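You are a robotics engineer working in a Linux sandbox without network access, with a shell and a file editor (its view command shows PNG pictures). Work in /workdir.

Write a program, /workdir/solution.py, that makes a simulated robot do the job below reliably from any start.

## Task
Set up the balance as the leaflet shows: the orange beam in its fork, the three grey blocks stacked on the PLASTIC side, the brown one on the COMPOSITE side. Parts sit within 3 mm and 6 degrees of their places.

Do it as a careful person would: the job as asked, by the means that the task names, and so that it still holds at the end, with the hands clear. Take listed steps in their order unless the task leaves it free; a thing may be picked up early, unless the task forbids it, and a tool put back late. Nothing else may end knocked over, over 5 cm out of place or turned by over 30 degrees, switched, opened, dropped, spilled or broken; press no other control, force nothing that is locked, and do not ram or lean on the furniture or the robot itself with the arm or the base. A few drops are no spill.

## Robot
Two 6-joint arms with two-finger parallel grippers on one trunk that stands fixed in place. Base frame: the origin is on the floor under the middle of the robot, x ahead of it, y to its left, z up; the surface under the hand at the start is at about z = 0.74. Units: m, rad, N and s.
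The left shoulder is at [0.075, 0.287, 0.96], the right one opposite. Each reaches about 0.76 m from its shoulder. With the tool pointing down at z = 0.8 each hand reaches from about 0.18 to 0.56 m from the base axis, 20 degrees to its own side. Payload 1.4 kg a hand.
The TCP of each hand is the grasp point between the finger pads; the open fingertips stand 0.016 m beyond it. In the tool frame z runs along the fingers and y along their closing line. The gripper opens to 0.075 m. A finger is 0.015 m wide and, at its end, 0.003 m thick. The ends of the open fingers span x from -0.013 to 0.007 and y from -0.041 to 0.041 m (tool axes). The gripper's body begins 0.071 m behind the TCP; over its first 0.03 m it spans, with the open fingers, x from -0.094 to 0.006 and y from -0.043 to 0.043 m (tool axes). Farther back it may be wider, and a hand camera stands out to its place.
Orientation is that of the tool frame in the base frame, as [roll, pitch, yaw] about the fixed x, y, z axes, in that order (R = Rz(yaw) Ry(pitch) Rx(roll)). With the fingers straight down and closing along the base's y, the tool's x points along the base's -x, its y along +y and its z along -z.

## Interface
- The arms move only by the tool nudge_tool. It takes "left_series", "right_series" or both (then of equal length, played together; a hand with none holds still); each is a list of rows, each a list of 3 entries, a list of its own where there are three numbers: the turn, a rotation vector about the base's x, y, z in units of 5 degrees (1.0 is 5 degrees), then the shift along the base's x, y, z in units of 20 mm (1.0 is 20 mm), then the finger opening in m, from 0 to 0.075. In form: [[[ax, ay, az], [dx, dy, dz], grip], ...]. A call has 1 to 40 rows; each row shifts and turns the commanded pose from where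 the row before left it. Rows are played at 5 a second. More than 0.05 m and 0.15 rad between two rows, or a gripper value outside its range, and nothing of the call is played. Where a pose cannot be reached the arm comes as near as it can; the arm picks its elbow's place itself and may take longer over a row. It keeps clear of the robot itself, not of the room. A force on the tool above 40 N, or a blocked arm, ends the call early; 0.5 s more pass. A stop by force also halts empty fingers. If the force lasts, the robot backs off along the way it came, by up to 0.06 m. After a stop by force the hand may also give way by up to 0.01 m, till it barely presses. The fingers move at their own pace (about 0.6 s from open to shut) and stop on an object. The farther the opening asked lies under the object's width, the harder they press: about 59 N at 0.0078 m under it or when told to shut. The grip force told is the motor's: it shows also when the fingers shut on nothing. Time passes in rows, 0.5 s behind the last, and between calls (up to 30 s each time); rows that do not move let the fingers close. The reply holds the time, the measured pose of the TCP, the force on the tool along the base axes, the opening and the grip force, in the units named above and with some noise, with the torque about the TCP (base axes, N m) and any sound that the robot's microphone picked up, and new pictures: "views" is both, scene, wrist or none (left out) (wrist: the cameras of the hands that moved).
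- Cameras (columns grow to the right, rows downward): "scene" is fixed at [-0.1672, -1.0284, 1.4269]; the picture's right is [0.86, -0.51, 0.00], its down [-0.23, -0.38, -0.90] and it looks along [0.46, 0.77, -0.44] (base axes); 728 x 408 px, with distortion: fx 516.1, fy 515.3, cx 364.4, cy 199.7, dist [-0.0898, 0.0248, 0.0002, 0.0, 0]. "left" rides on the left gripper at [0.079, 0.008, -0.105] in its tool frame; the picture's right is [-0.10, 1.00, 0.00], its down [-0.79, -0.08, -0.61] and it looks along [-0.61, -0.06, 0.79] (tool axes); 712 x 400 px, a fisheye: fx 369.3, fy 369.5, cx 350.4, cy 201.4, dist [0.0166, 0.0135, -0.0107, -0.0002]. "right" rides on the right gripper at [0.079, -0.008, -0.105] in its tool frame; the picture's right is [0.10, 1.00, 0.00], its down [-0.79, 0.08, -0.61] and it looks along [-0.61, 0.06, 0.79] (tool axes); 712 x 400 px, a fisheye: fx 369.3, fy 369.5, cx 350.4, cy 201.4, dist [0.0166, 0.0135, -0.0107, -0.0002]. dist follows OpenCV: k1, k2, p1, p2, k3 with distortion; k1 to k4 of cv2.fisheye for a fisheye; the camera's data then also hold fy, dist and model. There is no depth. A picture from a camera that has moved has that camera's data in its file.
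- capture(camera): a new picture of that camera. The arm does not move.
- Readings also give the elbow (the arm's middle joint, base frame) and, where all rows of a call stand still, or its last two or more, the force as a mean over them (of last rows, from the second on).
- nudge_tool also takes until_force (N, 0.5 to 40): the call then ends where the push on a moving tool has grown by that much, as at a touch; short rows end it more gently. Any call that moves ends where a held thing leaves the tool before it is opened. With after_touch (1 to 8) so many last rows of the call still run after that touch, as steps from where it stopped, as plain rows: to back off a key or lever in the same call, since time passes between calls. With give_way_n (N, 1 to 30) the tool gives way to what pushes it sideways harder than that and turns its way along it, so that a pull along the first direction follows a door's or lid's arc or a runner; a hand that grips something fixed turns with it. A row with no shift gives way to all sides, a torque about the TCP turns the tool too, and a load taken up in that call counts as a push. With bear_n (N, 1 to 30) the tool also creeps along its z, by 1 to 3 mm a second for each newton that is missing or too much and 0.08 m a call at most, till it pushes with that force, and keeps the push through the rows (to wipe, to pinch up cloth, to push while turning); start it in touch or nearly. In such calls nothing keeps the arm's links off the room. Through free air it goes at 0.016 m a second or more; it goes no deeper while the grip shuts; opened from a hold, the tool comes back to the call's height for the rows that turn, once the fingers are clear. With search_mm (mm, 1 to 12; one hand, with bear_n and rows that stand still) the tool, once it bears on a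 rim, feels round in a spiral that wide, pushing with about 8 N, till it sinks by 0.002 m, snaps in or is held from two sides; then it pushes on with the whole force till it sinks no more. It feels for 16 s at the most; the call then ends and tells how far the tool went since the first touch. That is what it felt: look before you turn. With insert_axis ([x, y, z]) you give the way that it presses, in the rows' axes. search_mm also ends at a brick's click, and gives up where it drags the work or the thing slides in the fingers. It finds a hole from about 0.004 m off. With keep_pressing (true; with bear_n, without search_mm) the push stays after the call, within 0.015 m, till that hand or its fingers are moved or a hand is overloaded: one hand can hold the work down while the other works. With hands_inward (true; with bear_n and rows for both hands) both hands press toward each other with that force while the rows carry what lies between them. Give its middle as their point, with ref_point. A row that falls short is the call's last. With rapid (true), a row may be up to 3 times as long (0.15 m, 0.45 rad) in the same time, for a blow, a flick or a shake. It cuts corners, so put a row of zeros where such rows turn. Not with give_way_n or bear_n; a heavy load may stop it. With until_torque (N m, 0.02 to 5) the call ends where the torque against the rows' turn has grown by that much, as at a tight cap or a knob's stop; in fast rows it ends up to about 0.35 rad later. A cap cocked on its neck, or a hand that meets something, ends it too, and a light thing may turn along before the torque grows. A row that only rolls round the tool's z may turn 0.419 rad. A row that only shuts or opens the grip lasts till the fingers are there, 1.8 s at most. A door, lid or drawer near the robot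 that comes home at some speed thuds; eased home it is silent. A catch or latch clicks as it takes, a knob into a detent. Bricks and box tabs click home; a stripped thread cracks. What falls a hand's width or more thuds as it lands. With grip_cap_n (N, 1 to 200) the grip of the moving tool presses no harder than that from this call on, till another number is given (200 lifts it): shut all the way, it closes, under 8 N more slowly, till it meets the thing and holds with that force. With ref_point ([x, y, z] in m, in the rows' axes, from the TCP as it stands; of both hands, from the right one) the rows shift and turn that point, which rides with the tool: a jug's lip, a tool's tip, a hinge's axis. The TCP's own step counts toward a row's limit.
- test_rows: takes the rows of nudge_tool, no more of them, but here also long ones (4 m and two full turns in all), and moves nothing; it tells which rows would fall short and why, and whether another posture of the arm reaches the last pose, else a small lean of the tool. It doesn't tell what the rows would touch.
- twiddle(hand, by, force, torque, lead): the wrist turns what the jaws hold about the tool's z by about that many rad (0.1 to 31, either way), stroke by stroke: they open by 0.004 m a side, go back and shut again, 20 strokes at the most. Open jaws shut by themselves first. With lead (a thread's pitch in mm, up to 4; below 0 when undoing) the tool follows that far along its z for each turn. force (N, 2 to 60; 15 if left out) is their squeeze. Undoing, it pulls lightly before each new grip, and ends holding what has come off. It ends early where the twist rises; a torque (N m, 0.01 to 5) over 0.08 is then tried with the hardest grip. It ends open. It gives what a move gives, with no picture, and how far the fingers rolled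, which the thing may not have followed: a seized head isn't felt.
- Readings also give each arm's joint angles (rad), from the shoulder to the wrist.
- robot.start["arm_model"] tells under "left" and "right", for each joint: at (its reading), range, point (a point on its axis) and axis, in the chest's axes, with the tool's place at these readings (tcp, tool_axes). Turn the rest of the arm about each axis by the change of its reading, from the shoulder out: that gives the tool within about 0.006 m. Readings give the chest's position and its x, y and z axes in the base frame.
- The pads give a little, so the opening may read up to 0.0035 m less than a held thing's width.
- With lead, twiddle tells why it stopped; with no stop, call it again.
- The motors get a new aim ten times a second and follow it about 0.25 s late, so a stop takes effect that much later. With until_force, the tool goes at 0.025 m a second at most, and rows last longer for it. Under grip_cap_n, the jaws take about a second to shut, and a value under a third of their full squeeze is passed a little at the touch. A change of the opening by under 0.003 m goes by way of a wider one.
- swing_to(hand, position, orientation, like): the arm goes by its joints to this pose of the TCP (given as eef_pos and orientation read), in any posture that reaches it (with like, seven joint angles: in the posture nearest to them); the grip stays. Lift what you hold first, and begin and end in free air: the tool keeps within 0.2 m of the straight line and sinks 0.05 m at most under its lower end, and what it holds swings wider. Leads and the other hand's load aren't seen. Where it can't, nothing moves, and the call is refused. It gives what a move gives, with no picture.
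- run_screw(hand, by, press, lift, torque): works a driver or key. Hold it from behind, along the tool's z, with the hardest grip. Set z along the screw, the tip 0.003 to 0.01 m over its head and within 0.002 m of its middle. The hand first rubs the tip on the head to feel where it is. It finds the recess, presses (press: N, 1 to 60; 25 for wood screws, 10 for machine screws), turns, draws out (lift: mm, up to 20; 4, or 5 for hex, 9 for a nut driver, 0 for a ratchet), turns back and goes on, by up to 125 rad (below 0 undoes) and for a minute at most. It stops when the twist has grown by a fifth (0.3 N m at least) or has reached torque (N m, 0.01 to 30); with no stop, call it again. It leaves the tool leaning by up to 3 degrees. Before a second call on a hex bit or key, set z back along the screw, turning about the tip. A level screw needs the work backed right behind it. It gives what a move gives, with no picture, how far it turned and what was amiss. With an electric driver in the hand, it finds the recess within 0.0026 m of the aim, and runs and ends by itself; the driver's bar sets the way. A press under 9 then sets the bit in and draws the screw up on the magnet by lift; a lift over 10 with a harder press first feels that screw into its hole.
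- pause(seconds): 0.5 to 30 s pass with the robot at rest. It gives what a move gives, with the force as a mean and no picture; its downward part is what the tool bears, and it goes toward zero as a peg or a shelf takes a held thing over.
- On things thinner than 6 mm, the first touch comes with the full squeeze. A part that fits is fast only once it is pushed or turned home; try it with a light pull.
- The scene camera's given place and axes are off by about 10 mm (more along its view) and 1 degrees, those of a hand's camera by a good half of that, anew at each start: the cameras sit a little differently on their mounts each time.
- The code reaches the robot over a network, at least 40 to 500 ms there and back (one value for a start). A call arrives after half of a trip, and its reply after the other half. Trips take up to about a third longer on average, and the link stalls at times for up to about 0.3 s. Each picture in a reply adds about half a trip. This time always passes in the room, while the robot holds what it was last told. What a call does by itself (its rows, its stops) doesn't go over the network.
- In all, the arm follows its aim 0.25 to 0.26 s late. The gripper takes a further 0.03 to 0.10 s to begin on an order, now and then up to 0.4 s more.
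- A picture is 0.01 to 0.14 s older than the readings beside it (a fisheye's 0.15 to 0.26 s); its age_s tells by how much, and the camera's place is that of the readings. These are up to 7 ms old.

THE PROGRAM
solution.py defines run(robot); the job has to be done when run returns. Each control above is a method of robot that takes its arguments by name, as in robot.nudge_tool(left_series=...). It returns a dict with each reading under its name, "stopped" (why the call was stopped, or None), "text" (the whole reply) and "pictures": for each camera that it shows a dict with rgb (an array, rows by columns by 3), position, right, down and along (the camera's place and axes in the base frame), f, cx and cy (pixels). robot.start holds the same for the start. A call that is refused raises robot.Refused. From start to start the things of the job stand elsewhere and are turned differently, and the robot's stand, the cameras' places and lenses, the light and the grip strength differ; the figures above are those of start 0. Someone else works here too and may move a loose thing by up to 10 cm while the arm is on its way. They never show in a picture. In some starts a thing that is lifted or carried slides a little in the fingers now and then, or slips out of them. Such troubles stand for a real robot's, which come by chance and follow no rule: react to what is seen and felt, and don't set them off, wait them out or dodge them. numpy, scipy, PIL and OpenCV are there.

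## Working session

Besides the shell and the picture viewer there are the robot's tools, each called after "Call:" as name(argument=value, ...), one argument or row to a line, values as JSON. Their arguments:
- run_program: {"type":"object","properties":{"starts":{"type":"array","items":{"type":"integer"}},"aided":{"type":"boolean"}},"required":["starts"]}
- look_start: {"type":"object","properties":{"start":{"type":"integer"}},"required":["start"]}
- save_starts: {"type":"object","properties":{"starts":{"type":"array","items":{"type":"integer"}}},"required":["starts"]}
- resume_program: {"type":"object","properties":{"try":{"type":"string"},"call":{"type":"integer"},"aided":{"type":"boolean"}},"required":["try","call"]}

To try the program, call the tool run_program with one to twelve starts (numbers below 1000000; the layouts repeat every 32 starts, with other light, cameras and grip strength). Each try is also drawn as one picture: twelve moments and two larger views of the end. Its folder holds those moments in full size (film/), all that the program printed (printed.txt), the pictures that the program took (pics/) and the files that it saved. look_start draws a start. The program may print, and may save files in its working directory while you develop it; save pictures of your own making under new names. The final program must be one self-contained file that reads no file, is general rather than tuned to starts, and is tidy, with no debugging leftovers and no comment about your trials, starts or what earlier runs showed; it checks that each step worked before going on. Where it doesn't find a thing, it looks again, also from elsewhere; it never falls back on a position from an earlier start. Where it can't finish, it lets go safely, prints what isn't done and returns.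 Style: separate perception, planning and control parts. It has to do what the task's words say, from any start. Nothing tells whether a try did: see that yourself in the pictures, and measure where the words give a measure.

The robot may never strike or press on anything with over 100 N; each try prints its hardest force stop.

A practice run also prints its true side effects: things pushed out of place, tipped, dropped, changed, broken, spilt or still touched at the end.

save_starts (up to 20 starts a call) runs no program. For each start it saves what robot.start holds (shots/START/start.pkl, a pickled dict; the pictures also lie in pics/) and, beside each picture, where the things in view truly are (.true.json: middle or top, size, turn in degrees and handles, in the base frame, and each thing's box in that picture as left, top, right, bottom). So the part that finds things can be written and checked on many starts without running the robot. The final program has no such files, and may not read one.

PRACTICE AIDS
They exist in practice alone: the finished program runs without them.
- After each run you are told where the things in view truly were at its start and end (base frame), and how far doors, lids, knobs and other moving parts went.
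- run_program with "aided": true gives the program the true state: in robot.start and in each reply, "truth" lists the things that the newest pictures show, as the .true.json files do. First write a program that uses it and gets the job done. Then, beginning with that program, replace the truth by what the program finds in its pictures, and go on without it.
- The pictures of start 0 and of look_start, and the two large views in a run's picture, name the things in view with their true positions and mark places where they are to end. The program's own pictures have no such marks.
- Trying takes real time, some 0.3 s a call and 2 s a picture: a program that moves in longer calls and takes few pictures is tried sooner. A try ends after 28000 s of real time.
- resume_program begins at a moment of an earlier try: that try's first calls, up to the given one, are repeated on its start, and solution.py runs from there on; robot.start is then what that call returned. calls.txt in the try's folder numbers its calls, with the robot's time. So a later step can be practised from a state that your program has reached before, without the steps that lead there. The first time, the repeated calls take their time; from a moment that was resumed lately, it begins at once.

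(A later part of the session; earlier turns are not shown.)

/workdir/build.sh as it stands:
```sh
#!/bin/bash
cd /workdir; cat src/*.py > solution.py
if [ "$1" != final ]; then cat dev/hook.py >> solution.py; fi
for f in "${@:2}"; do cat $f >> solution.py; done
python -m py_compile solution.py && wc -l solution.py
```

```bash
cd /workdir && cat src/g_*.py
```

```text
# ======================================================================================================================
# Planning: the steps of the job, and when each is done
# ======================================================================================================================

Step = collections.namedtuple("Step", "name bearer place words")
STEPS = [Step("beam", "stand", seat(), "the beam in its fork"),
         Step("brown", "beam", tray_place(1), "the brown block on the COMPOSITE tray")]
STEPS += [Step("grey", "beam", tray_place(-1, level), f"grey block {level + 1} on the PLASTIC tray") for level in range(3)]
HALF_TURN = np.diag([-1.0, -1.0, 1.0, 1.0])


def goes_in_tray(step):
    return step.bearer == "beam" and step.place[2, 3] < (TRAY_FLOOR + BLOCK_SIZE[2]) * MM


def misfit(thing, step):
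    """The twist from the step's place to the thing, whichever way round it lies."""
    return min((twist_between(step.place, thing.local @ half) for half in (np.eye(4), HALF_TURN)), key=lambda t: abs(t[5]))


def sits(thing, step):
    """Whether the thing is as near to the step's place as the job asks."""
    error = misfit(thing, step)
    return np.linalg.norm(error[:3]) < 2.9 * MM and np.linalg.norm(error[3:]) < 5.5 * DEG


def is_neat(thing, step):
    """Whether it is so with some room to spare, also as seen from the stand; after the last step the beam is level."""
    error = misfit(thing, step)
    if thing.shape is BEAM:
        return abs(error[1]) + TRAY_ARM * MM * abs(error[5]) < 1.8 * MM
    tilt = 0 if step is STEPS[-1] else twist_between(seat(), thing.parent.local)[4] / DEG
    return max(np.linalg.norm(error[:3]), distance(thing.parent.local @ thing.local, seat(tilt) @ step.place)) < 2.4 * MM


def swung(beam, tilt=None, centring=0.0):
    """The seated beam's pose with another tilt (degrees), and drawn by a share toward the middle of its fork."""
    error = twist_between(seat(), beam.local)
    error[[0, 1, 5]] *= 1 - centring
    error[4] = error[4] if tilt is None else tilt * DEG
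    return beam.parent.pose @ stepped(seat(), error)


def tipped(place, inset, height):
    """A block's pose over its place in a tray, with its far, outer corner lowest, so far in and so high (mm)."""
    outward = np.sign(place[0, 1] * place[0, 3])
    corner = pose(BLOCK_SIZE * (0.5, 0.5 * outward, -0.5) * MM)
    return stepped(place @ corner, twist((-inset, -inset * outward, height), (-FULL_TILT * outward, 4.5, 0))) @ inverse(corner)


# ======================================================================================================================
# Planning: grasps, places to set things down, and ways between them
# ======================================================================================================================

# tool: the tool's pose in the thing's frame; back: the way out in that frame; opening: of the fingers on the way in;
# stance: in which the thing is let go on the table.
Grasp = collections.namedtuple("Grasp", "tool back opening stance", defaults=[UPRIGHT])
Pick = collections.namedtuple("Pick", "hand thing grasp turned")  # turned: the thing's frame for the grasp, in its own


def grasp_from_above(x, z, lean, opening):
    """Closes along the thing's y, with the fingertips at this x and z (mm)."""
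    leaning = tool_pose((0, 0, 0), 0, lean * DEG)
    tool = shifted(leaning, np.array([x, 0, z]) * MM - leaning[:3, :3] @ FINGERTIP)
    return Grasp(tool, np.array([-15, 0, 42]) * MM, opening * MM)


def grasp_from_beside(x, y, slant, stance=UPRIGHT):
    """Closes along the thing's z, with the grasp point at this x and y (mm) and the camera toward the thing's middle."""
    level = np.array([(-np.sign(x), 0, 0), (0, 0, np.sign(x)), (0, 1, 0)], float).T
    tool = pose(np.array([x, y, 0]) * MM, turn((0, 0, slant * DEG)) @ level)
    return Grasp(tool, -55 * MM * tool[:3, 2], 50 * MM, stance)


def grasp_on_tray(end, lean):
    """Closes on the long walls of one of the beam's trays."""
    tool, back, opening, _ = grasp_from_above(-33, -69.5, lean, 70)
    across = flat_pose(end * TRAY_ARM * MM, 0, 0, np.pi / 2)
    return Grasp(across @ tool, across[:3, :3] @ back, opening)


# In the order of preference. Only a block that is held near one end, by leaning fingers, gets past the beam's leg.
# A block that stands on its narrow side is taken across its thickness and let go so tilted that it falls flat.
GRASPS = {
    BLOCK: [grasp_from_above(x, -1.5, lean, opening) for opening in (70, 57)
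            for x, lean in ((-28, 35), (-28, 41), (-8, 5), (-5, 20), (-28, 15), (0, 35))]
    + [grasp_from_beside(x, -19, slant, (-45, 0)) for slant in (0, 25, -25) for x in (-5, 5)],
    BEAM: [grasp_from_above(-58, -9, lean, 44) for lean in (15, 30, 0)]
    + [grasp_from_beside(x, -4, slant) for slant in (0, 15, -15) for x in (-40, 40)]
    + [grasp_from_above(x, -9, lean, 44) for x, lean in ((-70, 35), (-35, 30), (35, 20))]
    + [grasp_on_tray(end, 35) for end in (-1, 1)] + [grasp_from_beside(x, -12, 0) for x in (-40, 40)],
}
SYMMETRIES = {BEAM: [np.eye(4), HALF_TURN], BLOCK: [np.eye(4), HALF_TURN, np.diag([1, -1, -1, 1]), np.diag([-1, 1, -1, 1])]}
WIDTHS = {BLOCK: BLOCK_SIZE, BEAM: (53, 10, 22)}    # between the fingers, as they close along x, y or z
SKEWS = {BLOCK: (0, 14, -14, 26, -26), BEAM: (0,)}  # degrees; a block turns into line as the fingers close
LIFT = {BLOCK: 0.025, BEAM: 0.035}                  # how far a thing goes straight up from its place


def line(start, end, step=0.01):
    count = int(max(distance(start, end) / step, np.linalg.norm(turn_vector(inverse(start) @ end)) / (4 * step))) + 2
    return np.array([blend(start, end, share) for share in np.linspace(0, 1, count)])


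def arc(hand, start, end, level, step=0.012):
    """Poses from start to end: round the shoulder with the load kept level, or else straight by the joints."""
    centre = hand.shoulder * (1, 1, 0)

    def polar(tool):
        x, y, z = tool[:3, 3] - centre
        bearing, heading = np.arctan2(y, x), np.arctan2(-tool[1, 0], -tool[0, 0])
        return np.r_[np.hypot(x, y), bearing, z, wrapped(heading - bearing), turn_vector(inverse(tool_pose((0, 0, 0), heading)) @ tool)]

    def cartesian(radius, bearing, z, heading, *tilt):
        return stepped(tool_pose(centre + (radius * np.cos(bearing), radius * np.sin(bearing), z), bearing + heading), (0, 0, 0, *tilt))

    joints = hand.arm.solve([start, end])
    count = int(max(distance(start, end), np.abs(joints[1] - joints[0]).max() / 4) / step) + 2
    if level:
        return np.array([cartesian(*row) for row in np.linspace(polar(start), polar(end), count)])
    return hand.arm.chain(np.linspace(*joints, count))[0]


class Planner:
    EASY_ROOM, WORK_ROOMS, WAY_ROOM = 0.25, (0.1, 0.03), 0.02  # rad that the joints keep in hand
    WORK_GAP, WAY_GAP = 2 * MM, 20 * MM                        # what the hand and its load keep clear by
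    HIGH = 0.96                                                # above this only the walls stand round the table
    PARKING = np.array([[0.2, 0.47, 0]])                       # the room is free so far to the left
    TRUNK_TOP, TRUNK_FRONT, ARM_FRONT = 0.85, 0.085, 0.05      # the robot's own bulk, ahead of its shoulders

    def __init__(self, scene, hands):
        self.scene, self.hands = scene, hands
        self.failures = collections.Counter()
        self.work_room = self.WORK_ROOMS[0]

    def note_failure(self, pick):
        self.failures[pick.hand, pick.thing, id(pick.grasp)] += 1

    def gap(self, shape, poses, skip=None, table=True):
        """The least gap between the shape at these poses and the room, leaving out one thing and what that bears."""
        points = apply(poses, shape.corners).reshape(-1, 3)
        left, _, right, far = self.scene.ground.insets(points, self.PARKING).T
        shoulders, heights = [hand.shoulder for hand in self.hands], points[:, 2]
        ahead = (points - shoulders[0]) @ unit(np.cross(shoulders[0] - shoulders[1], (0, 0, 1)))
        gaps = [left, far, np.maximum(right, heights - self.HIGH), heights - TABLE if table else left,
                np.maximum(ahead - self.TRUNK_FRONT, heights - self.TRUNK_TOP), ahead - self.ARM_FRONT]
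        return min(np.min(gaps), *(thing.shape.clearance(shape, inverse(thing.pose) @ poses)
                                   for thing in self.scene.present if skip not in thing.lineage))

    def hand_gap(self, hand, tools, opening, skip=None):
        """The least gap of the hand at these poses; it also keeps out of the other hand's parking place."""
        fingers = hand_shape(round(opening / MM))
        apart = (hand.sign * apply(tools, np.vstack([fingers.corners, WRIST.corners]))[..., 1]).min() + 0.26
        return min(apart, self.gap(fingers, tools, skip), self.gap(WRIST, tools, skip))

    @staticmethod
    def _work_tools(thing, grasp, places):
        """For each place, the tool's poses: at the grasp, backed out of it, and with the thing lifted."""
        tools = np.stack([places @ grasp.tool, places @ shifted(grasp.tool, grasp.back), places @ grasp.tool], -3)
        tools[..., 2, 2, 3] += LIFT[thing.shape]
        return tools

    def _room(self, hand, thing, grasp, places):
        tools = self._work_tools(thing, grasp, np.asarray(places))
        return hand.calibration.room(tools.reshape(-1, 4, 4)).reshape(-1, 3).min(1)

    def _is_clear(self, hand, thing, grasp, place):
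        at, back, lifted = self._work_tools(thing, grasp, place)
        return self.hand_gap(hand, np.vstack([line(at, back), line(at, lifted)]), grasp.opening, thing) > self.WORK_GAP

    def can_work(self, hand, thing, grasp, place):
        """Whether the hand can take the thing from this place, or leave it there."""
        return self._room(hand, thing, grasp, [place])[0] > self.work_room and self._is_clear(hand, thing, grasp, place)

    def _final_room(self, hand, thing, grasp, step):
        """The room that the joints have at the step's place, and that place in its bearer's frame, the better way round."""
        bearer = self.scene.one(step.bearer)

        def room(place):
            ways_in = [bearer.pose @ tipped(place, 2, 11), swung(bearer, FULL_TILT) @ tipped(place, 0, 0)] if goes_in_tray(step) else []
            return min([self._room(hand, thing, grasp, [bearer.pose @ place])[0]]
                       + [hand.calibration.room([way_in @ grasp.tool])[0] for way_in in ways_in])

        return max(((room(place), place) for place in (step.place, step.place @ HALF_TURN)), key=lambda option: option[0])

    def final_place(self, hand, thing, grasp, step, least_room=None):
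        """The step's place in its bearer's frame, if the hand can leave the thing there with this grasp; else None."""
        room, place = self._final_room(hand, thing, grasp, step)
        above = raised(self.scene.one(step.bearer).pose @ place, 3 * MM)
        return place if room > (least_room or self.work_room) and self._is_clear(hand, thing, grasp, above) else None

    def _ease(self, hand, thing, grasp, step):
        """Ranks the ways to do the step: those that have failed twice come last, those that stretch the arm before them."""
        room = self._final_room(hand, thing, grasp, step)[0] if step else 0
        return -(self.failures[hand, thing, id(grasp)] // 2), min(room, self.EASY_ROOM)

    def is_in_the_way(self, thing, step):
        """Whether the thing lies on the balance or against it, or where the step's thing is to go."""
        bearer = self.scene.one(step.bearer)
        bodies = [bearer, Body(SHAPES[step.name], step.place, bearer)] if step.bearer == "beam" else [Body(BEAM, step.place, bearer)]
        return any(body.shape.clearance(thing.shape, inverse(body.pose) @ thing.pose) < 10 * MM for body in bodies)

    def _spots(self, thing, stance):
        """Poses of the thing all over the table."""
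        ground = self.scene.ground
        grid = np.stack(np.meshgrid(*(np.arange(*span, 0.02) for span in ground.bounds.T), [0]), -1).reshape(-1, 3)
        spots = np.tile([thing.shape.on_table(0, 0, yaw, stance) for yaw in np.arange(0, 360, 10) * DEG], (len(grid), 1, 1, 1))
        spots[..., :2, 3] = apply(ground.frame, grid)[:, None, :2]
        spots = spots.reshape(-1, 4, 4)
        corners = np.array(list(itertools.product(*zip(thing.shape.low, thing.shape.high))))
        return spots[ground.insets(apply(spots, corners)).min((1, 2)) > 0.02]

    def waiting_place(self, hand, thing, grasp, step):
        """A place on the table where this grasp can leave the thing, and from where some hand can then do the step."""
        spots = self._spots(thing, grasp.stance)
        rooms = self._room(hand, thing, grasp, spots)
        spots, rooms = spots[rooms > self.work_room], rooms[rooms > self.work_room]
        detours = np.linalg.norm(spots[:, :2, 3] - thing.pose[:2, 3], axis=1)
        if step is None or grasp.stance != UPRIGHT or not len(spots):
            options = [(min(room, 0.3) - detour, spot, None) for room, detour, spot in zip(rooms, detours, spots)]
        else:
            options, finals = [], [(other, thing, last) for other in self.hands for last in GRASPS[thing.shape]
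                                   if self.final_place(other, thing, last, step) is not None]
            finals.sort(key=lambda final: self._ease(*final, step), reverse=True)
            for (rank, final), turned in itertools.product(enumerate(finals[:4]), (np.eye(4), HALF_TURN)):
                both = np.minimum(rooms, self._room(*final, spots @ turned))
                options += [(min(both[k], 0.3) - 0.5 * detours[k] - 0.03 * rank, spots[k], (*final, spots[k] @ turned))
                            for k in np.flatnonzero(both > self.work_room + 0.05)]
        for _, spot, onward in sorted(options, key=lambda option: -option[0])[:4000]:
            if (self.gap(thing.shape, spot[None], thing, table=False) > 0.018
                    and self.can_work(hand, thing, grasp, spot) and (onward is None or self.can_work(*onward))):
                return spot
        return None

    def picks(self, thing):
        """The ways to take the thing from where it is, best first."""
        for skew, grasp in itertools.product(SKEWS[thing.shape] if thing.parent is None else [0], GRASPS[thing.shape]):
            pivot = pose(grasp.tool[:3, 3])
            picks = [Pick(hand, thing, grasp, symmetry @ pivot @ flat_pose(0, 0, 0, skew * DEG) @ inverse(pivot))
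                     for hand in self.hands if hand.calibration.begun for symmetry in SYMMETRIES[thing.shape]]
            picks.sort(key=lambda pick: -self._room(*pick[:3], [thing.pose @ pick.turned])[0])
            yield from (pick for pick in picks if self.can_work(*pick[:3], thing.pose @ pick.turned))

    def choose_pick(self, things, step):
        """A way to take one of the things straight to the step's place, or else to the table; with no step, to the table."""
        for self.work_room in self.WORK_ROOMS:
            picks = [pick for thing in things for pick in self.picks(thing)]
            options = [(self._ease(*pick[:3], None), self.waiting_place, pick) for pick in picks]
            options += [(self._ease(*pick[:3], step), self.final_place, pick) for pick in picks if step]
            for _, place_for, pick in sorted(options, key=lambda option: option[0], reverse=True):
                if place_for(*pick[:3], step) is not None:
                    return pick
        return None

    def vantage(self, hand, point, swing, away):
        """A free pose from which the camera shows the point as steeply as the arm can, swung so many degrees round it."""
        x, y, _ = point - hand.shoulder
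        tools = [stepped(tool_pose(point, np.arctan2(y, x) + swing * DEG, lean * DEG), (0.03, 0, -away - more, 0, 0, 0))
                 for more in (0, 0.05, -0.04) for lean in (0, 8, 16, 24, 32, 40)]
        return next((tool for tool, room in zip(tools, hand.calibration.room(tools))
                     if room > self.WORK_ROOMS[0] and self.hand_gap(hand, tool[None], FULL_OPENING) > self.WAY_GAP), None)

    def search_points(self):
        """Where to look for what is missing: where things were lost, then all over the table from there outward."""
        (left, near), (right, far) = self.scene.ground.bounds
        grid = itertools.product(np.linspace(left + 0.1, right - 0.1, 6), np.linspace(near, far, 5)[[1, 3]], [0])
        lost = [np.r_[thing.pose[:2, 3], TABLE] for thing in self.scene.things if thing.lost]
        points = apply(self.scene.ground.frame, np.array(list(grid)))
        return lost + sorted(points, key=lambda point: min((np.linalg.norm(point - other) for other in lost), default=0))

    def lowest(self, hand):
        """The tool's pose straight below where it is, at which its load is about to touch."""
        load = self.scene.load_of(hand)
        for drop in np.arange(0, 0.4, 2 * MM):
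            tool = raised(hand.tool.pose, -drop)
            if min(self.hand_gap(hand, tool[None], hand.width, load), self.gap(load.shape, (tool @ load.local)[None], load)) < 3 * MM:
                break
        return tool

    def _way_gap(self, hand, tools, opening):
        load = self.scene.load_of(hand)
        gap = self.hand_gap(hand, tools, opening, load)
        if load is None:
            return gap
        carried = tools @ load.local
        return min(gap, self.gap(load.shape, carried, load), self.scene.ground.insets(carried[:, :3, 3]).min())

    def way_out(self, hand):
        """The end of a short, straight way from where the hand is: upward, unless another way is freer."""
        start = hand.tool.pose
        up, back = np.array([0, 0, 1.0]), -start[:3, 2]
        ends = [shifted(start, 0.045 * unit(way)) for way in (up, up + back, back)]
        return max(ends, key=lambda end: min(self._way_gap(hand, line(start, end)[1:], hand.width), 2 * MM,
                                             hand.calibration.room([end])[0]))

    def _gate(self, hand, end, opening, height, retreat, inward):
        """The straight way from an end of a route to a free pose, at least so high and so far drawn back; else None."""
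        way = hand.shoulder - end[:3, 3] if inward else end[:3, 0] * abs(end[2, 2]) - end[:3, 2]
        lifted = raised(end, max(0.0, height - end[2, 3]))
        gates = [shifted(lifted, unit(way * (1, 1, 0)) * (retreat + more)) for more in (0, 0.02, 0.04, 0.06, 0.08, 0.11, 0.15)]
        least_gap = min(self.WAY_GAP, self._way_gap(hand, end[None], opening) - 1 * MM)
        least_room = min(0.06, hand.calibration.room([end])[0] - 0.01)
        return next((line(end, gate) for gate, room in zip(gates, hand.calibration.room(gates))
                     if room > least_room and self._way_gap(hand, gate[None], opening) > self.WAY_GAP
                     and self._way_gap(hand, line(end, gate), opening) > least_gap), None)

    def route(self, hand, goal, opening, hover=0.0):
        """Three stretches of poses (out, across, in) on a low, free way to the goal, at least `hover` over it; else None."""
        ends = np.array([hand.tool.pose, goal])
        gate = functools.cache(lambda k, *where: self._gate(hand, ends[k], opening, *where))
        room = min(self.WAY_ROOM, hand.calibration.room(ends).min() - 0.01)
        ways = itertools.product((0, 0.015, 0.03, 0.05, 0.08, 0.12, 0.17, 0.22), (0, 0.04, 0.1, 0.18), *[(False, True)] * 2)
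        for rise, retreat, inward, by_joints in sorted(ways, key=lambda way: way[0] + 0.7 * way[1] + 0.08 * way[3]):
            height = ends[:, 2, 3].min() + rise
            first = gate(0, max(height, ends[0, 2, 3]), retreat, inward)
            last = gate(1, max(height, ends[1, 2, 3] + hover), retreat, inward)
            if first is not None and last is not None:
                across = arc(hand, first[-1], last[-1], not by_joints)
                if (hand.calibration.room(np.vstack([first, across, last])).min() > room
                        and self._way_gap(hand, across, opening) > self.WAY_GAP):
                    return first, across, last[::-1]
        return None


def held_width(thing, tool):
    """How thick the thing is between the fingers of a tool at this pose in its frame."""
    return WIDTHS[thing.shape][np.abs(tool[:3, 1]).argmax()] * MM
```

```bash
cd /workdir && cat src/h_*.py
```

```text
# ======================================================================================================================
# Control: one hand
# ======================================================================================================================

class Setback(Exception):
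    """A step has not gone as planned; the job goes on from a new look at how things stand."""


def camera_pose(picture):
    axes = np.array([picture["right"], picture["down"], picture["along"]]).T
    return pose(picture["position"], Rotation.from_matrix(axes).as_matrix())


def paced(poses, pace):
    """One pose a row along the stretch, eased at both ends, and at most `pace` (m) apart."""
    lengths = [np.hypot(distance(a, b), 0.2 * np.linalg.norm(turn_vector(inverse(a) @ b))) for a, b in zip(poses, poses[1:])]
    marks = np.r_[0, np.cumsum(lengths)]
    count = int(marks[-1] / pace + 2 * min(1, marks[-1] / pace)) + 1
    speeds = np.minimum(np.minimum(np.arange(count) + 1, count - np.arange(count)), 3)
    places = np.interp(marks[-1] * np.cumsum(speeds) / speeds.sum(), marks, np.arange(len(poses)))
    return [blend(poses[k], poses[k + 1], place - k) for place in places for k in [min(int(place), len(poses) - 2)]]


class Drive:
    """The soft joints of an arm. A joint only moves once its aim leads it by more than its friction and its play."""

    PLAY = np.array([2.7, 0, 0, 0, 1.5, 1.0]) * 1e-3       # rad to either side, between a motor and its link
    FRICTION = np.array([4.2, 0, 8.2, 4.8, 6.5, 6]) * 1e-3  # rad to either side, between an aim and its motor
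    FRICTION_PER_LOAD = np.array([0, 1.75, 0, 0, 0, 0]) * 1e-3
    GIVE = np.array([0, 18, 18, 160, 160, 160]) * 1e-3      # rad for each N m of what the hand carries
    CLEAR_STEP = 3e-3                                       # rad; a smaller step is not driven in full

    def __init__(self, arm, reading):
        self.arm = arm
        self.motors = self.links = self.aim = arm.solve([reading])[0]
        self.bias = np.zeros(6)  # the lead at which a joint is in the middle between its two ways
        self.weight, self.centre = 0.0, np.zeros(3)  # of what is carried, in N and in the tool's frame

    def sag(self, joints):
        tools, points, axes = self.arm.chain(joints)
        return self.GIVE * (np.cross(apply(tools, self.centre[None]) - points, (0, 0, -self.weight)) * axes).sum(2)

    def _leads(self, joints):
        return self.bias - self.sag(joints)

    def _widths(self, joints):
        return self.PLAY + self.FRICTION + self.FRICTION_PER_LOAD * np.abs(self.arm.load(joints))

    def aims(self, path):
        """The aims that take the links along a path of joint angles, and the way in which each moves at its end."""
        leads, widths = self._leads(path), self._widths(path)
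        ways, aims = 0.5 * np.clip((self.aim - self.links - leads[0]) / widths[0], -1, 1), []
        for joints, step, width in zip(path + leads, np.diff(path, axis=0, prepend=[self.links]), widths):
            ways = np.clip(ways + step / self.CLEAR_STEP, -1, 1)
            aims.append(joints + ways * width)
        return np.array(aims), ways

    def update(self, aim, reading, ways):
        """Takes in where the motors have got to."""
        before, self.aim, self.motors = self.links, *self.arm.solve([aim, reading])
        self.links = np.clip(self.links, self.motors - self.PLAY, self.motors + self.PLAY)
        width, lead = self._widths(self.links[None])[0], self.aim - self.links - self._leads(self.links[None])[0]
        slid = (np.abs(ways) == 1) & (np.abs(self.links - before) > self.CLEAR_STEP)
        self.bias += 0.7 * (lead - np.where(slid, ways * width, np.clip(lead, -width, width)))


class Hand:
    """Moves one arm and takes its pictures. `tool` is where the hand truly is, `aim` what the arm was last told."""

    ROWS = 40  # the most that a call takes

    def __init__(self, robot, side):
        self.robot, self.side, self.sign = robot, side, 1 if side == "left" else -1
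        self.arm = Arm(robot.start, side)
        self.calibration = Calibration(self.arm)
        self.tool = Body(None, np.eye(4), name="hand")
        self.grip = FULL_OPENING
        self.aim = self._pose_in(robot.start)
        self.drive = Drive(self.arm, self.aim)
        self._read(robot.start, np.zeros(6))
        self.mount = inverse(self.aim) @ camera_pose(robot.start["pictures"][side])
        self.camera = Body(None, self.mount, self.tool)

    @property
    def shoulder(self):
        return self.arm.points[0] + (*self.calibration.errors[18:], 0)

    def aloft(self, x=0.29, y=0.39):
        """A pose high over the table, so far out to the arm's own side; as given, it is where the hand is parked."""
        return self.calibration.tool(tool_pose((x, y * self.sign, 1.0)))

    def _pose_in(self, reply):
        return pose(reply[self.side + "_eef_pos"], Rotation.from_euler("xyz", reply[self.side + "_orientation"]).as_matrix())

    def _read(self, reply, ways):
        self.drive.update(self.aim, self._pose_in(reply), ways)
        self.reading = self.arm.chain(self.drive.links[None])[0][0]
        self.width = reply[self.side + "_width"]
        self.tool.shape, self.tool.local = hand_shape(round(self.width / MM)), self.calibration.tool(self.reading)

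    def _play(self, aims, ways=np.zeros(6)):
        """Sends the arm through these commanded poses, one a row."""
        rows = []
        for aim in aims:
            for part in paced([self.aim, aim], 0.012) if distance(self.aim, aim) > 0.045 else [aim]:
                change = np.r_[turn_vector(part @ inverse(self.aim)) / (5 * DEG), (part - self.aim)[:3, 3] / (20 * MM)]
                rows.append([change[:3].tolist(), change[3:].tolist(), float(self.grip)])
                self.aim = part
        for first in range(0, len(rows), self.ROWS):
            try:
                reply = self.robot.nudge_tool(**{self.side + "_series": rows[first:first + self.ROWS]}, views="none")
            except self.robot.Refused as refusal:
                reply = {**self.robot.pause(seconds=0.5), "stopped": str(refusal)}
            if reply["stopped"]:
                self.aim = self._pose_in(reply)
                self._read(reply, np.zeros(6))
                raise Setback(f"the {self.side} arm was stopped ({reply['stopped']})")
        self._read(reply, ways)

    def picture(self):
        return View(self.robot.capture(camera=self.side)["pictures"][self.side], self.camera)

    def find_mount(self):
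        """Finds how the camera sits on the hand, from where it shows the open fingers."""
        Fit(self.picture(), [self.tool], [self.tool], {self.camera: (self.mount, spread((3.5, 3.5, 6), 0.35))}, 200)

    def shut(self):
        self.grip = 0.0
        self._play([self.aim])

    def bear(self, thing):
        """Allows for the thing's weight from the next move on."""
        self.drive.weight, self.drive.centre = WEIGHTS[thing.name], apply(thing.local, CENTRES[thing.shape])[0]

    def let_go(self, opening):
        """Opens the fingers, and at once takes back what the arm was lifting, so that it does not spring up."""
        joints = self.drive.aim + self.drive.sag(self.drive.links[None])
        self.grip, self.drive.weight = opening, 0.0
        self._play(self.arm.chain(joints)[0][[0, 0]])

    def wait(self, rows=3):
        self._play([self.aim] * rows)

    def follow(self, stretches, pace):
        """Moves the tool along these stretches of true poses, easing through the corners between them."""
        tools = [self.tool.pose]
        for stretch in stretches:
            tools += paced([tools[-1], *stretch[1:]], pace)
        joints = self.calibration.joints(tools)
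        aims, ways = self.drive.aims(self.drive.links + joints[1:] - joints[0])
        self._play(self.arm.chain(aims[[*range(len(aims)), -1]])[0], ways)

    def move(self, body, goals, pace=6 * MM):
        """Takes the body, which is the tool or the thing in it, through these poses on straight lines."""
        tools = [self.tool.pose] + [goal @ inverse(body.pose) @ self.tool.pose for goal in goals]
        self.follow([line(start, end) for start, end in zip(tools, tools[1:])], pace)

    def settle(self, body, goal, tolerance, tries=4):
        """Brings the body to the goal by the arm's readings; slight turns are let be."""
        for _ in range(tries):
            error = twist_between(goal, body.pose)
            if (np.abs(error) < tolerance).all():
                break
            self.move(body, [stepped(goal, error * (np.abs(error) < 0.4 * tolerance) * (0, 0, 0, 1, 1, 1))])
```

```bash
cd /workdir && cat src/i_*.py
```

```text
# ======================================================================================================================
# Control: the job
# ======================================================================================================================

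ROUGHLY = twist(3, 2.5)


class Job:
    MOST_TURNS, MOST_MISHAPS, MOST_SWEEPS = 70, 10, 3

    def __init__(self, robot):
        self.robot = robot
        self.hands = [Hand(robot, "left"), Hand(robot, "right")]
        self.scene = Scene()
        self.planner = Planner(self.scene, self.hands)
        self.placed = []  # the things that were seen in their places, in the order of the steps
        self.tries = collections.Counter()  # how often a thing has been left on the balance for each step
        self.pick = None   # how the thing that is being fetched or carried is taken
        self.mishaps = 0   # the setbacks since a thing was last taken or let go
        self.sweeps = 0    # the searches in vain since then

    # Moving and looking

    def travel(self, hand, goal, opening=None, hover=None):
        """Brings the hand to the goal, or with `hover` to a pose at least so far over it; the other hand makes way."""
        for other in self.hands:
            if other is not hand:
                self.park(other)
        self.go(hand, goal, opening, hover)

    def go(self, hand, goal, opening=None, hover=None):
        route = self.planner.route(hand, goal, max(opening or 0.0, hand.width), hover or 0.0)
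        if route is None:
            raise Setback(f"there is no free way for the {hand.side} hand")
        route = route if hover is None else route[:2]
        if opening is not None:
            hand.follow(route[:1], 0.022)
            hand.grip, route = opening, route[1:]
        hand.follow(route, 0.014 if self.scene.load_of(hand) else 0.022)

    def park(self, hand):
        if distance(hand.tool.pose, hand.aloft()) > 0.05:
            self.go(hand, hand.aloft())

    def look(self, hand, *things):
        """Takes a picture, or two, that must show these things."""
        for _ in range(2):
            seen = self.scene.observe(hand)
            unseen = [thing for thing in things if thing not in seen]
            if not unseen:
                return
        raise Setback(f"the {hand.side} camera does not show the {unseen[0].name} where it should be")

    def align(self, hand, body, goal, tolerance, watched, tries=3):
        """Moves and looks till the picture shows the body at the goal, which is a function; says whether it does."""
        for _ in range(tries):
            hand.settle(body, goal(), 0.8 * tolerance, 3)
            self.look(hand, *watched)
            if within(body, goal(), tolerance):
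                return True
        return False

    def view(self, hand, point, swing, away=0.16):
        """Looks at the point from a vantage; returns what is seen, or None if the hand cannot get to one."""
        tool = self.planner.vantage(hand, point, swing, away)
        if tool is None or self.planner.route(hand, tool, hand.width) is None:
            return None
        self.travel(hand, tool, 3 * MM)
        return self.scene.observe(hand, surveying=True)

    # Finding the things and checking the work

    def begin(self):
        """Has both hands look over the table from high up, till each has seen the stand."""
        for hand in self.hands:
            hand.follow([arc(hand, hand.tool.pose, hand.aloft(), False)], 0.022)
            hand.find_mount()
        for x in (0.31, 0.36, 0.27):
            for hand in [hand for hand in self.hands if not hand.calibration.begun]:
                hand.grip = 3 * MM
                for y in (0.39, 0.25, 0.1):
                    hand.move(hand.tool, [hand.aloft(x, y)], 0.022)
                    self.scene.observe(hand, surveying=True)
                hand.move(hand.tool, [hand.aloft()], 0.022)

    def search(self):
        """Looks for the missing things all over the table, from another side each time."""
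        swing = (0, 30, -30)[self.sweeps]
        self.sweeps += 1
        for point in self.planner.search_points():
            hands = sorted(self.hands, key=lambda hand: np.linalg.norm(point - hand.shoulder))
            any(self.view(hand, point, swing, away=0.2) is not None for hand in hands)
            if not self.scene.missing() or self.strays():
                self.sweeps = 0
                return

    def inspect(self, thing):
        """Takes a closer look at a thing on the balance; it is lost if no view shows it."""
        point = apply(thing.pose, CENTRES[thing.shape])[0]
        hands = sorted(self.hands, key=lambda hand: distance(hand.tool.pose, thing.pose))
        views = (self.view(hand, point, swing) for swing in (0, 30, -30) for hand in hands)
        if not any(thing in seen for seen in itertools.islice((seen for seen in views if seen is not None), 3)):
            self.scene.lose(thing)

    def review(self, unseen=()):
        """Notes which steps are done. Nothing is found wanting without a closer look."""
        placed = []
        for step in STEPS:
            things = [thing for thing in self.on_balance() if thing.name == step.name and thing not in placed]
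            if not things:
                break
            thing = min(things, key=lambda thing: distance(thing.local, step.place))
            checks = [sits] if thing in self.placed or self.tries[step.words] > 2 else [sits, is_neat]
            if (thing in unseen or not all(check(thing, step) for check in checks)) and not self.scene.covered(thing):
                self.inspect(thing)
            if thing.lost or not all(check(thing, step) for check in checks):
                break
            placed.append(thing)
        self.placed = placed

    def on_balance(self):
        return [thing for thing in self.scene.present if self.scene.one("stand") in thing.lineage[1:]]

    def strays(self):
        """The things that lie askew, and the blocks on the balance that are not in their places; the uppermost first."""
        things = [thing for thing in self.scene.present if is_askew(thing)]
        things += [thing for thing in self.on_balance() if thing.shape is BLOCK and thing not in self.placed]
        return sorted(things, key=lambda thing: (thing.shape is BEAM, thing.name == "brown" and not is_askew(thing), -thing.pose[2, 3]))

    def spares(self, step):
        """The things that could be used for the step, the nearest first."""
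        goal = self.scene.one(step.bearer).pose @ step.place
        return sorted(set(self.scene.named(step.name)) - set(self.placed), key=lambda thing: distance(thing.pose, goal))

    # Taking

    def fetch(self, step):
        """Takes a thing for the step, or first one that has strayed."""
        strays = self.strays()
        choices = [(strays, step)] if len(strays) == 1 and strays[0].name == step.name else []
        choices += [([stray], None) for stray in strays]
        if not any(self.planner.is_in_the_way(stray, step) for stray in strays):
            choices.append((self.spares(step), step))
        self.pick = next(filter(None, (self.planner.choose_pick(*choice) for choice in choices)), None)
        if self.pick is None:
            thing = (strays or self.spares(step))[0]
            self.inspect(thing)
            raise Setback(f"no hand can take the {thing.name}")
        hand, thing, grasp, turned = self.pick
        planned_at = thing.pose

        def tool(backed):
            if not within(thing, planned_at, twist(12, 8)):
                raise Setback(f"the {thing.name} has been moved")
            return thing.pose @ turned @ shifted(grasp.tool, backed * grasp.back)

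        self.travel(hand, tool(1), grasp.opening, hover=0.05)
        self.scene.observe(hand)
        if thing.lost:
            raise Setback(f"the {thing.name} has been moved")
        self.align(hand, hand.tool, lambda: tool(1), ROUGHLY, [thing])
        self.align(hand, hand.tool, lambda: tool(0), twist(2, 2), [thing])
        self.take(hand, thing, grasp, turned)

    def take(self, hand, thing, grasp, turned):
        hand.shut()
        if not -4.5 * MM < hand.width - held_width(thing, grasp.tool) < 2 * MM:
            hand.let_go(grasp.opening)
            raise Setback(f"the fingers did not close on the {thing.name}")
        miss = twist_between(thing.pose @ turned @ grasp.tool, hand.tool.pose)
        thing.parent, thing.local = hand.tool, inverse(stepped(grasp.tool, miss * (1, 0, 1, 0, 1, 0)))
        hand.bear(thing)
        self.mishaps = self.sweeps = 0
        hand.settle(hand.tool, raised(hand.tool.pose, LIFT[thing.shape]), twist(5, 3), 3)
        self.look(hand, thing)

    # Setting down

    def deliver(self, hand, step):
        """Brings the thing in the hand to the step's place if it can, or else to the table."""
        thing = self.scene.load_of(hand)
        grasp, place = self.pick.grasp._replace(tool=inverse(thing.local)), None
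        if thing.name != step.name or any(self.planner.is_in_the_way(stray, step) for stray in self.strays()):
            step = None
        elif self.mishaps < 3:
            place = self.planner.final_place(hand, thing, grasp, step, Planner.WAY_ROOM)
        bearer = self.scene.one(step.bearer) if place is not None else None
        if bearer is None:
            places = (self.planner.waiting_place(hand, thing, grasp, onward) for onward in (step, None))
            place = next((place for place in places if place is not None), None)
            self.planner.note_failure(self.pick)
        if place is None:
            raise Setback(f"there is no place for the {thing.name}")

        def bring(height, tolerance, tries):
            return self.align(hand, thing, lambda: (bearer.pose if bearer else np.eye(4)) @ raised(place, height * MM),
                              tolerance, [thing, bearer] if bearer else [thing], tries)

        self.travel(hand, raised((bearer.pose @ place if bearer else place) @ grasp.tool, LIFT[thing.shape]), hover=0.015)
        self.look(hand, thing)
        bring(LIFT[thing.shape] / MM, ROUGHLY, 3)
        if bearer is None:
            there = bring(2, twist((5, 5, 2), (1.5, 1.5, 3)), 4)
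        elif thing.shape is BEAM:
            there = (bring(27, twist((2.5, 1.6, 3), 1.5), 4) and bring(9, twist((1.6, 1.4, 2.5), 1.2), 4)
                     and bring(1.5, twist((1.2, 0.9, 1.5), (1, 1.5, 0.5)), 6))
        elif goes_in_tray(step):
            there = self.put_in_tray(hand, thing, bearer, place)
        else:
            there = self.put_on_stack(hand, thing, bearer, place, step is STEPS[-1])
        if not there:
            raise Setback(f"the {thing.name} would not go to its place")
        if bearer:
            self.tries[step.words] += 1
        self.release(hand, thing, bearer, grasp)

    def put_in_tray(self, hand, block, beam, place):
        """Dips the block's far, outer corner into the tray, slides it home and levels it. The tray goes down with it."""
        over_rim = tipped(place, 2.3, TRAY_RIM - TRAY_FLOOR + 4)
        if not self.align(hand, block, lambda: beam.pose @ over_rim, twist((1.3, 1.3, 2), (1.2, 1.2, 0.8)), [block, beam], 5):
            return False
        dipped, home = beam.pose @ tipped(place, 2.3, 1.5), tipped(place, 0.2, 0.8)
        hand.move(block, [dipped], 3 * MM)
        hand.settle(block, dipped, twist((2, 2, 1.5), 2), 1)
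        hand.move(block, [beam.pose @ home, swung(beam, FULL_TILT) @ home], 3 * MM)
        self.look(hand, block, beam)
        if not within(block, swung(beam, FULL_TILT) @ home, twist((1.2, 1.2, 1.6), 1.5)):
            self.align(hand, block, lambda: swung(beam, FULL_TILT) @ home, twist((1.2, 1.2, 1.6), 1.5), [block, beam], 2)
        goal = middle = swung(beam, FULL_TILT, centring=1) @ raised(place, 0.5 * MM)
        for _ in range(6):
            hand.move(block, [goal], 3 * MM)
            self.look(hand, block, beam)
            if not within(block, beam.pose @ place, twist((2.5, 2.5, 3.2), 2.3)):
                return False
            askew = yaw_of(beam.local)
            if abs(askew) < 0.4 * DEG and within(block, middle, twist((1.3, 1.3, 2.5), 2)):
                break
            against_wall = beam.local[1, 3] - np.sign(askew * place[0, 3]) * TRAY_PLAY * MM  # to push the beam straight
            goal = middle if abs(askew) < 0.4 * DEG else shifted(middle, against_wall * beam.parent.pose[:3, 1])
        return True

    def put_on_stack(self, hand, block, beam, place, last):
        """Brings the block just over the one under it. The last one then goes down with the stack till the beam is level."""
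        stages = [(7, None, twist((1.5, 1.5, 2), 1.5)), (1.5, None, twist((1.1, 1.1, 1.5), 1.2))]
        if last:
            stages.append((0, 0, twist((1.3, 1.3, 1.0), 1.2)))
        return all(self.align(hand, block, lambda: swung(beam, tilt, centring=0.5) @ raised(place, height * MM), tolerance,
                              [block, beam], 5) for height, tilt, tolerance in stages)

    def release(self, hand, thing, bearer, grasp):
        way_out = thing.pose[:3, :3] @ grasp.back
        self.scene.set_down(thing, bearer)
        self.pick, self.mishaps = None, 0
        hand.let_go(grasp.opening)
        hand.settle(hand.tool, shifted(hand.tool.pose, way_out), twist(6, 3), 2)
        seen = self.scene.observe(hand)
        self.review(unseen=[thing] if thing not in seen else [])
        if len(self.placed) == len(STEPS):
            self.review(unseen=self.placed[-1:])

    def put_down(self, hand):
        """Lets go of what the hand holds without the camera's help: over free table if it gets there, and as low as can be."""
        thing = self.scene.load_of(hand)
        grasp = self.pick.grasp._replace(tool=inverse(thing.local))
        with contextlib.suppress(Setback):
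            place = self.planner.waiting_place(hand, thing, grasp, None)
            if place is not None:
                self.travel(hand, raised(place @ grasp.tool, LIFT[thing.shape]))
        with contextlib.suppress(Setback):
            hand.settle(hand.tool, self.planner.lowest(hand), twist(3, 3), 2)
        hand.let_go(grasp.opening)
        self.scene.lose(thing)
        self.pick = None
        hand.settle(hand.tool, self.planner.way_out(hand), twist(6, 3), 2)

    # The whole

    def advance(self):
        """Does the next thing that there is to do; says whether there was any."""
        step = STEPS[len(self.placed)]
        wanted = set(self.scene.missing()) - {"leaflet"}
        if self.pick and self.scene.load_of(self.pick.hand):
            if self.mishaps < 6:
                self.deliver(self.pick.hand, step)
            else:
                self.put_down(self.pick.hand)
        elif self.strays() or (self.spares(step) and (self.sweeps or not wanted)):
            self.fetch(step)
        elif self.sweeps < self.MOST_SWEEPS:
            self.search()
        else:
            print(f"The {step.name} is not to be found.")
            return False
        return True

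    def recover(self):
        """Finds out what the hands still hold, takes them away from the work, and looks at how things stand."""
        seen = []
        for hand in self.hands:
            load = self.scene.load_of(hand)
            if load:
                hand.wait()
                if hand.width < held_width(load, inverse(load.local)) - 5 * MM:
                    self.scene.lose(load)
                    hand.drive.weight = 0.0
            if hand.tool.pose[2, 3] < Planner.HIGH - 0.04:
                hand.settle(hand.tool, self.planner.way_out(hand), twist(6, 3), 2)
                seen += self.scene.observe(hand)
        if not any(map(self.scene.load_of, self.hands)):
            self.review(unseen=[thing for thing in self.on_balance()[-1:] if thing not in seen])

    def work(self):
        shaken = False
        for _ in range(self.MOST_TURNS):
            try:
                if shaken:
                    shaken = False
                    self.recover()
                if len(self.placed) == len(STEPS) or self.mishaps > self.MOST_MISHAPS or not self.advance():
                    return
            except Exception as setback:
                print(f"Setback: {setback}.")
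                shaken, self.mishaps = True, self.mishaps + 1
                if self.pick:
                    self.planner.note_failure(self.pick)

    def wind_up(self):
        """Puts down what is still held and takes the hands away."""
        for hand, attempt in itertools.product(self.hands, range(3)):
            with contextlib.suppress(Setback):
                if self.scene.load_of(hand):
                    self.put_down(hand)
                elif attempt and hand.tool.pose[2, 3] < Planner.HIGH:
                    hand.settle(hand.tool, self.planner.way_out(hand), twist(6, 3), 2)
                self.park(hand)


def run(robot):
    job = Job(robot)
    try:
        job.begin()
    except Setback as setback:
        print(f"Setback: {setback}.")
    if job.scene.one("stand"):
        job.work()
        job.wind_up()
    else:
        print("The balance's stand is not to be found.")
    for step in STEPS[len(job.placed):]:
        print(f"Not done: {step.words}.")
```

```bash
cd /workdir && cp -r src bak/src_8 && ./build.sh dev && cat dev/d2.py dev/S.sh dev/L.sh dev/fin.py && ls runs | tail -20
```

```text
1936 solution.py
from rp import *
def test(run,n,verbose=False):
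    R=RUNS.setdefault(run,None) or Run(run);RUNS[run]=R
    sc,h=R.state(n,'before');lost=[t.name for t in sc.things if t.lost];t0=time.time()
    log=[];adm=Scene._admit
    def admit(s,thing,match,view,hand):
        r=adm(s,thing,match,view,hand);log.append((thing,match,r,share_shown(view,thing,s.present+[hand.tool])));return r
    Scene._admit=admit;seen=sc.observe(h,True);Scene._admit=adm
    S=next(t for o in R.obs for t in (o['truth'] or []) if 'stand' in t['name']);T=flat_pose(*S['centre'][:2],TABLE,S['yaw']*DEG)@inverse(sc.one('stand').pose)
    tr=[t for t in R.by[n]['truth'] if 'block' in t['name'] or 'beam' in t['name']];out=f'{run} {n} {lost} {time.time()-t0:.0f}s'
    def err(t):
        c=apply(T@t.pose,((t.shape.low+t.shape.high)/2)[None])[0];b=min(tr,key=lambda x:np.linalg.norm(c-x['centre'])) if tr else None
        return (np.linalg.norm(c-b['centre'])*1e3,b['tilt']) if b else (999,0)
    for t,m,r,sh in log:
        e,tilt=err(t)
        if r: out+=f" FOUND {t.name} e{e:.0f} tilt {np.degrees(np.arccos(t.pose[2,2])):.0f}/{tilt} m{m:.2f} sh{sh:.2f}"+(' FALSE!!!' if e>12 else '')
    if sc.missing():
        near=[(m,err(t)[0],t.name,sh) for t,m,r,sh in log if err(t)[0]<25 and err(t)[1]>2]
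        out+=f" missing {sc.missing()} "+' '.join(f'({m:.2f} e{e:.0f} {nm} sh{sh:.2f})' for m,e,nm,sh in sorted(near,key=lambda x:-x[0])[:2])
    print(out,flush=True);return R,sc,h
RUNS={}
if __name__=='__main__':
    ims=[]
    for a in sys.argv[1:]:
        r,ns=a.split(':')
        for n in eval(ns+','):
            RUNS[r]=RUNS.get(r) or Run(r);n=min(RUNS[r].by,key=lambda m:abs(m-n))
            R,sc,h=test(r,n);im=np.ascontiguousarray(overlay(R.view,sc.present+[h.tool],.9,gamma=0.7));cv2.putText(im,str(n),(5,20),0,0.7,(255,255,0),2);ims.append(im)
    sheet(ims,3,f'/tmp/d{os.getpid()%1}_{sys.argv[1][4:12].split(":")[0]}.png')
#!/bin/bash
# S.sh 'glob' : setbacks, redos and end state of each try
for d in /workdir/runs/$1; do echo "== $(basename $d) $(grep -c ' look ' $d/log.txt) looks: $(grep -E "PRINT|inspect|choose_pick|release|Error" $d/log.txt | sed -E 's/^ *([0-9]+) +[0-9.]+ /\1 /; s/ +/ /g; s/choose_pick (.)[a-z]* (..)[a-z]* at.*grasp ([0-9]+).*/\1\3\2/; s/release [a-z]* [a-z]* (stand|beam) */+/; s/release.*/_/; s/inspect (..).*/?\1/; s/PRINT Setback: the/!/; s/arm was stopped .*left the tool.*/SLIP/; s/ where it should be//' | awk '{ if ($2 ~ /^[+_]/) printf "%s", $2; else printf " %s", $0 }' | sed -E 's/([0-9]+) ([lr?])/\1\2/g' | cut -c1-600)"; done
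#!/bin/bash
# L.sh RUN lo hi [grep-v pattern]
awk -v lo=$2 -v hi=$3 '$1 ~ /^[0-9]+$/ && $1+0>=lo && $1+0<=hi' /workdir/runs/$1/log.txt | grep -Ev "${4:-ZZZ}" | sed -E 's/^ *([0-9]+) +[0-9.]+ /\1 /; s/ +/ /g; s/\[ /[/g; s/ [0-9.]+s( |$)/ /; s/ aim-read.*//' | cut -c1-230
from rel import *
# beam (y, yaw) after each step; worst errors at the end in beam frame / stand frame by own estimate
for r in sorted(glob.glob('/workdir/runs/'+sys.argv[1])):
    if not os.path.exists(r+'/dev.pkl'): continue
    O=pickle.load(open(r+'/dev.pkl','rb'))['obs'];tr={}
    for o in O:
        P=poses(o['after']);ib=[k for k,t in enumerate(P) if t[0]=='beam' and t[2]==2]
        if not ib: continue
        n=sum(t[2]==ib[0]+2 for t in P)
        if not any(t[2] in (0,1) for t in P) and ib[0] in o['seen'] and (n not in tr or o is O[-1] or last_held): tr[n]=mmdeg(twist_between(P[0][1]@seat(),P[ib[0]][1]))[[1,5,4]]
        last_held=any(t[2] in (0,1) for t in P)
    if not ib: continue
    B=P[ib[0]][1];S=P[0][1]@seat();bl=sorted([t for t in P if t[2]==ib[0]+2],key=lambda t:(t[0],t[1][2,3]))
    f=lambda F:' '.join('%.1f'%np.linalg.norm(inbeam(F,t[1])[1][:3]) for t in bl)
    print(r.split('/')[-1],' '.join('%.1f/%.1f'%tuple(v[:2]) for v in tr.values()),'tilt %.1f'%list(tr.values())[-1][2],'| beam',f(B),'| stand',f(S))
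017_start10
017_start13
017_start2
017_start24
017_start3
017_start5
018_start12
018_start18
018_start20
018_start23
018_start4
018_start7
018_start8
018_start9
019_start0
019_start13
019_start14
019_start20
019_start23
019_start5
```

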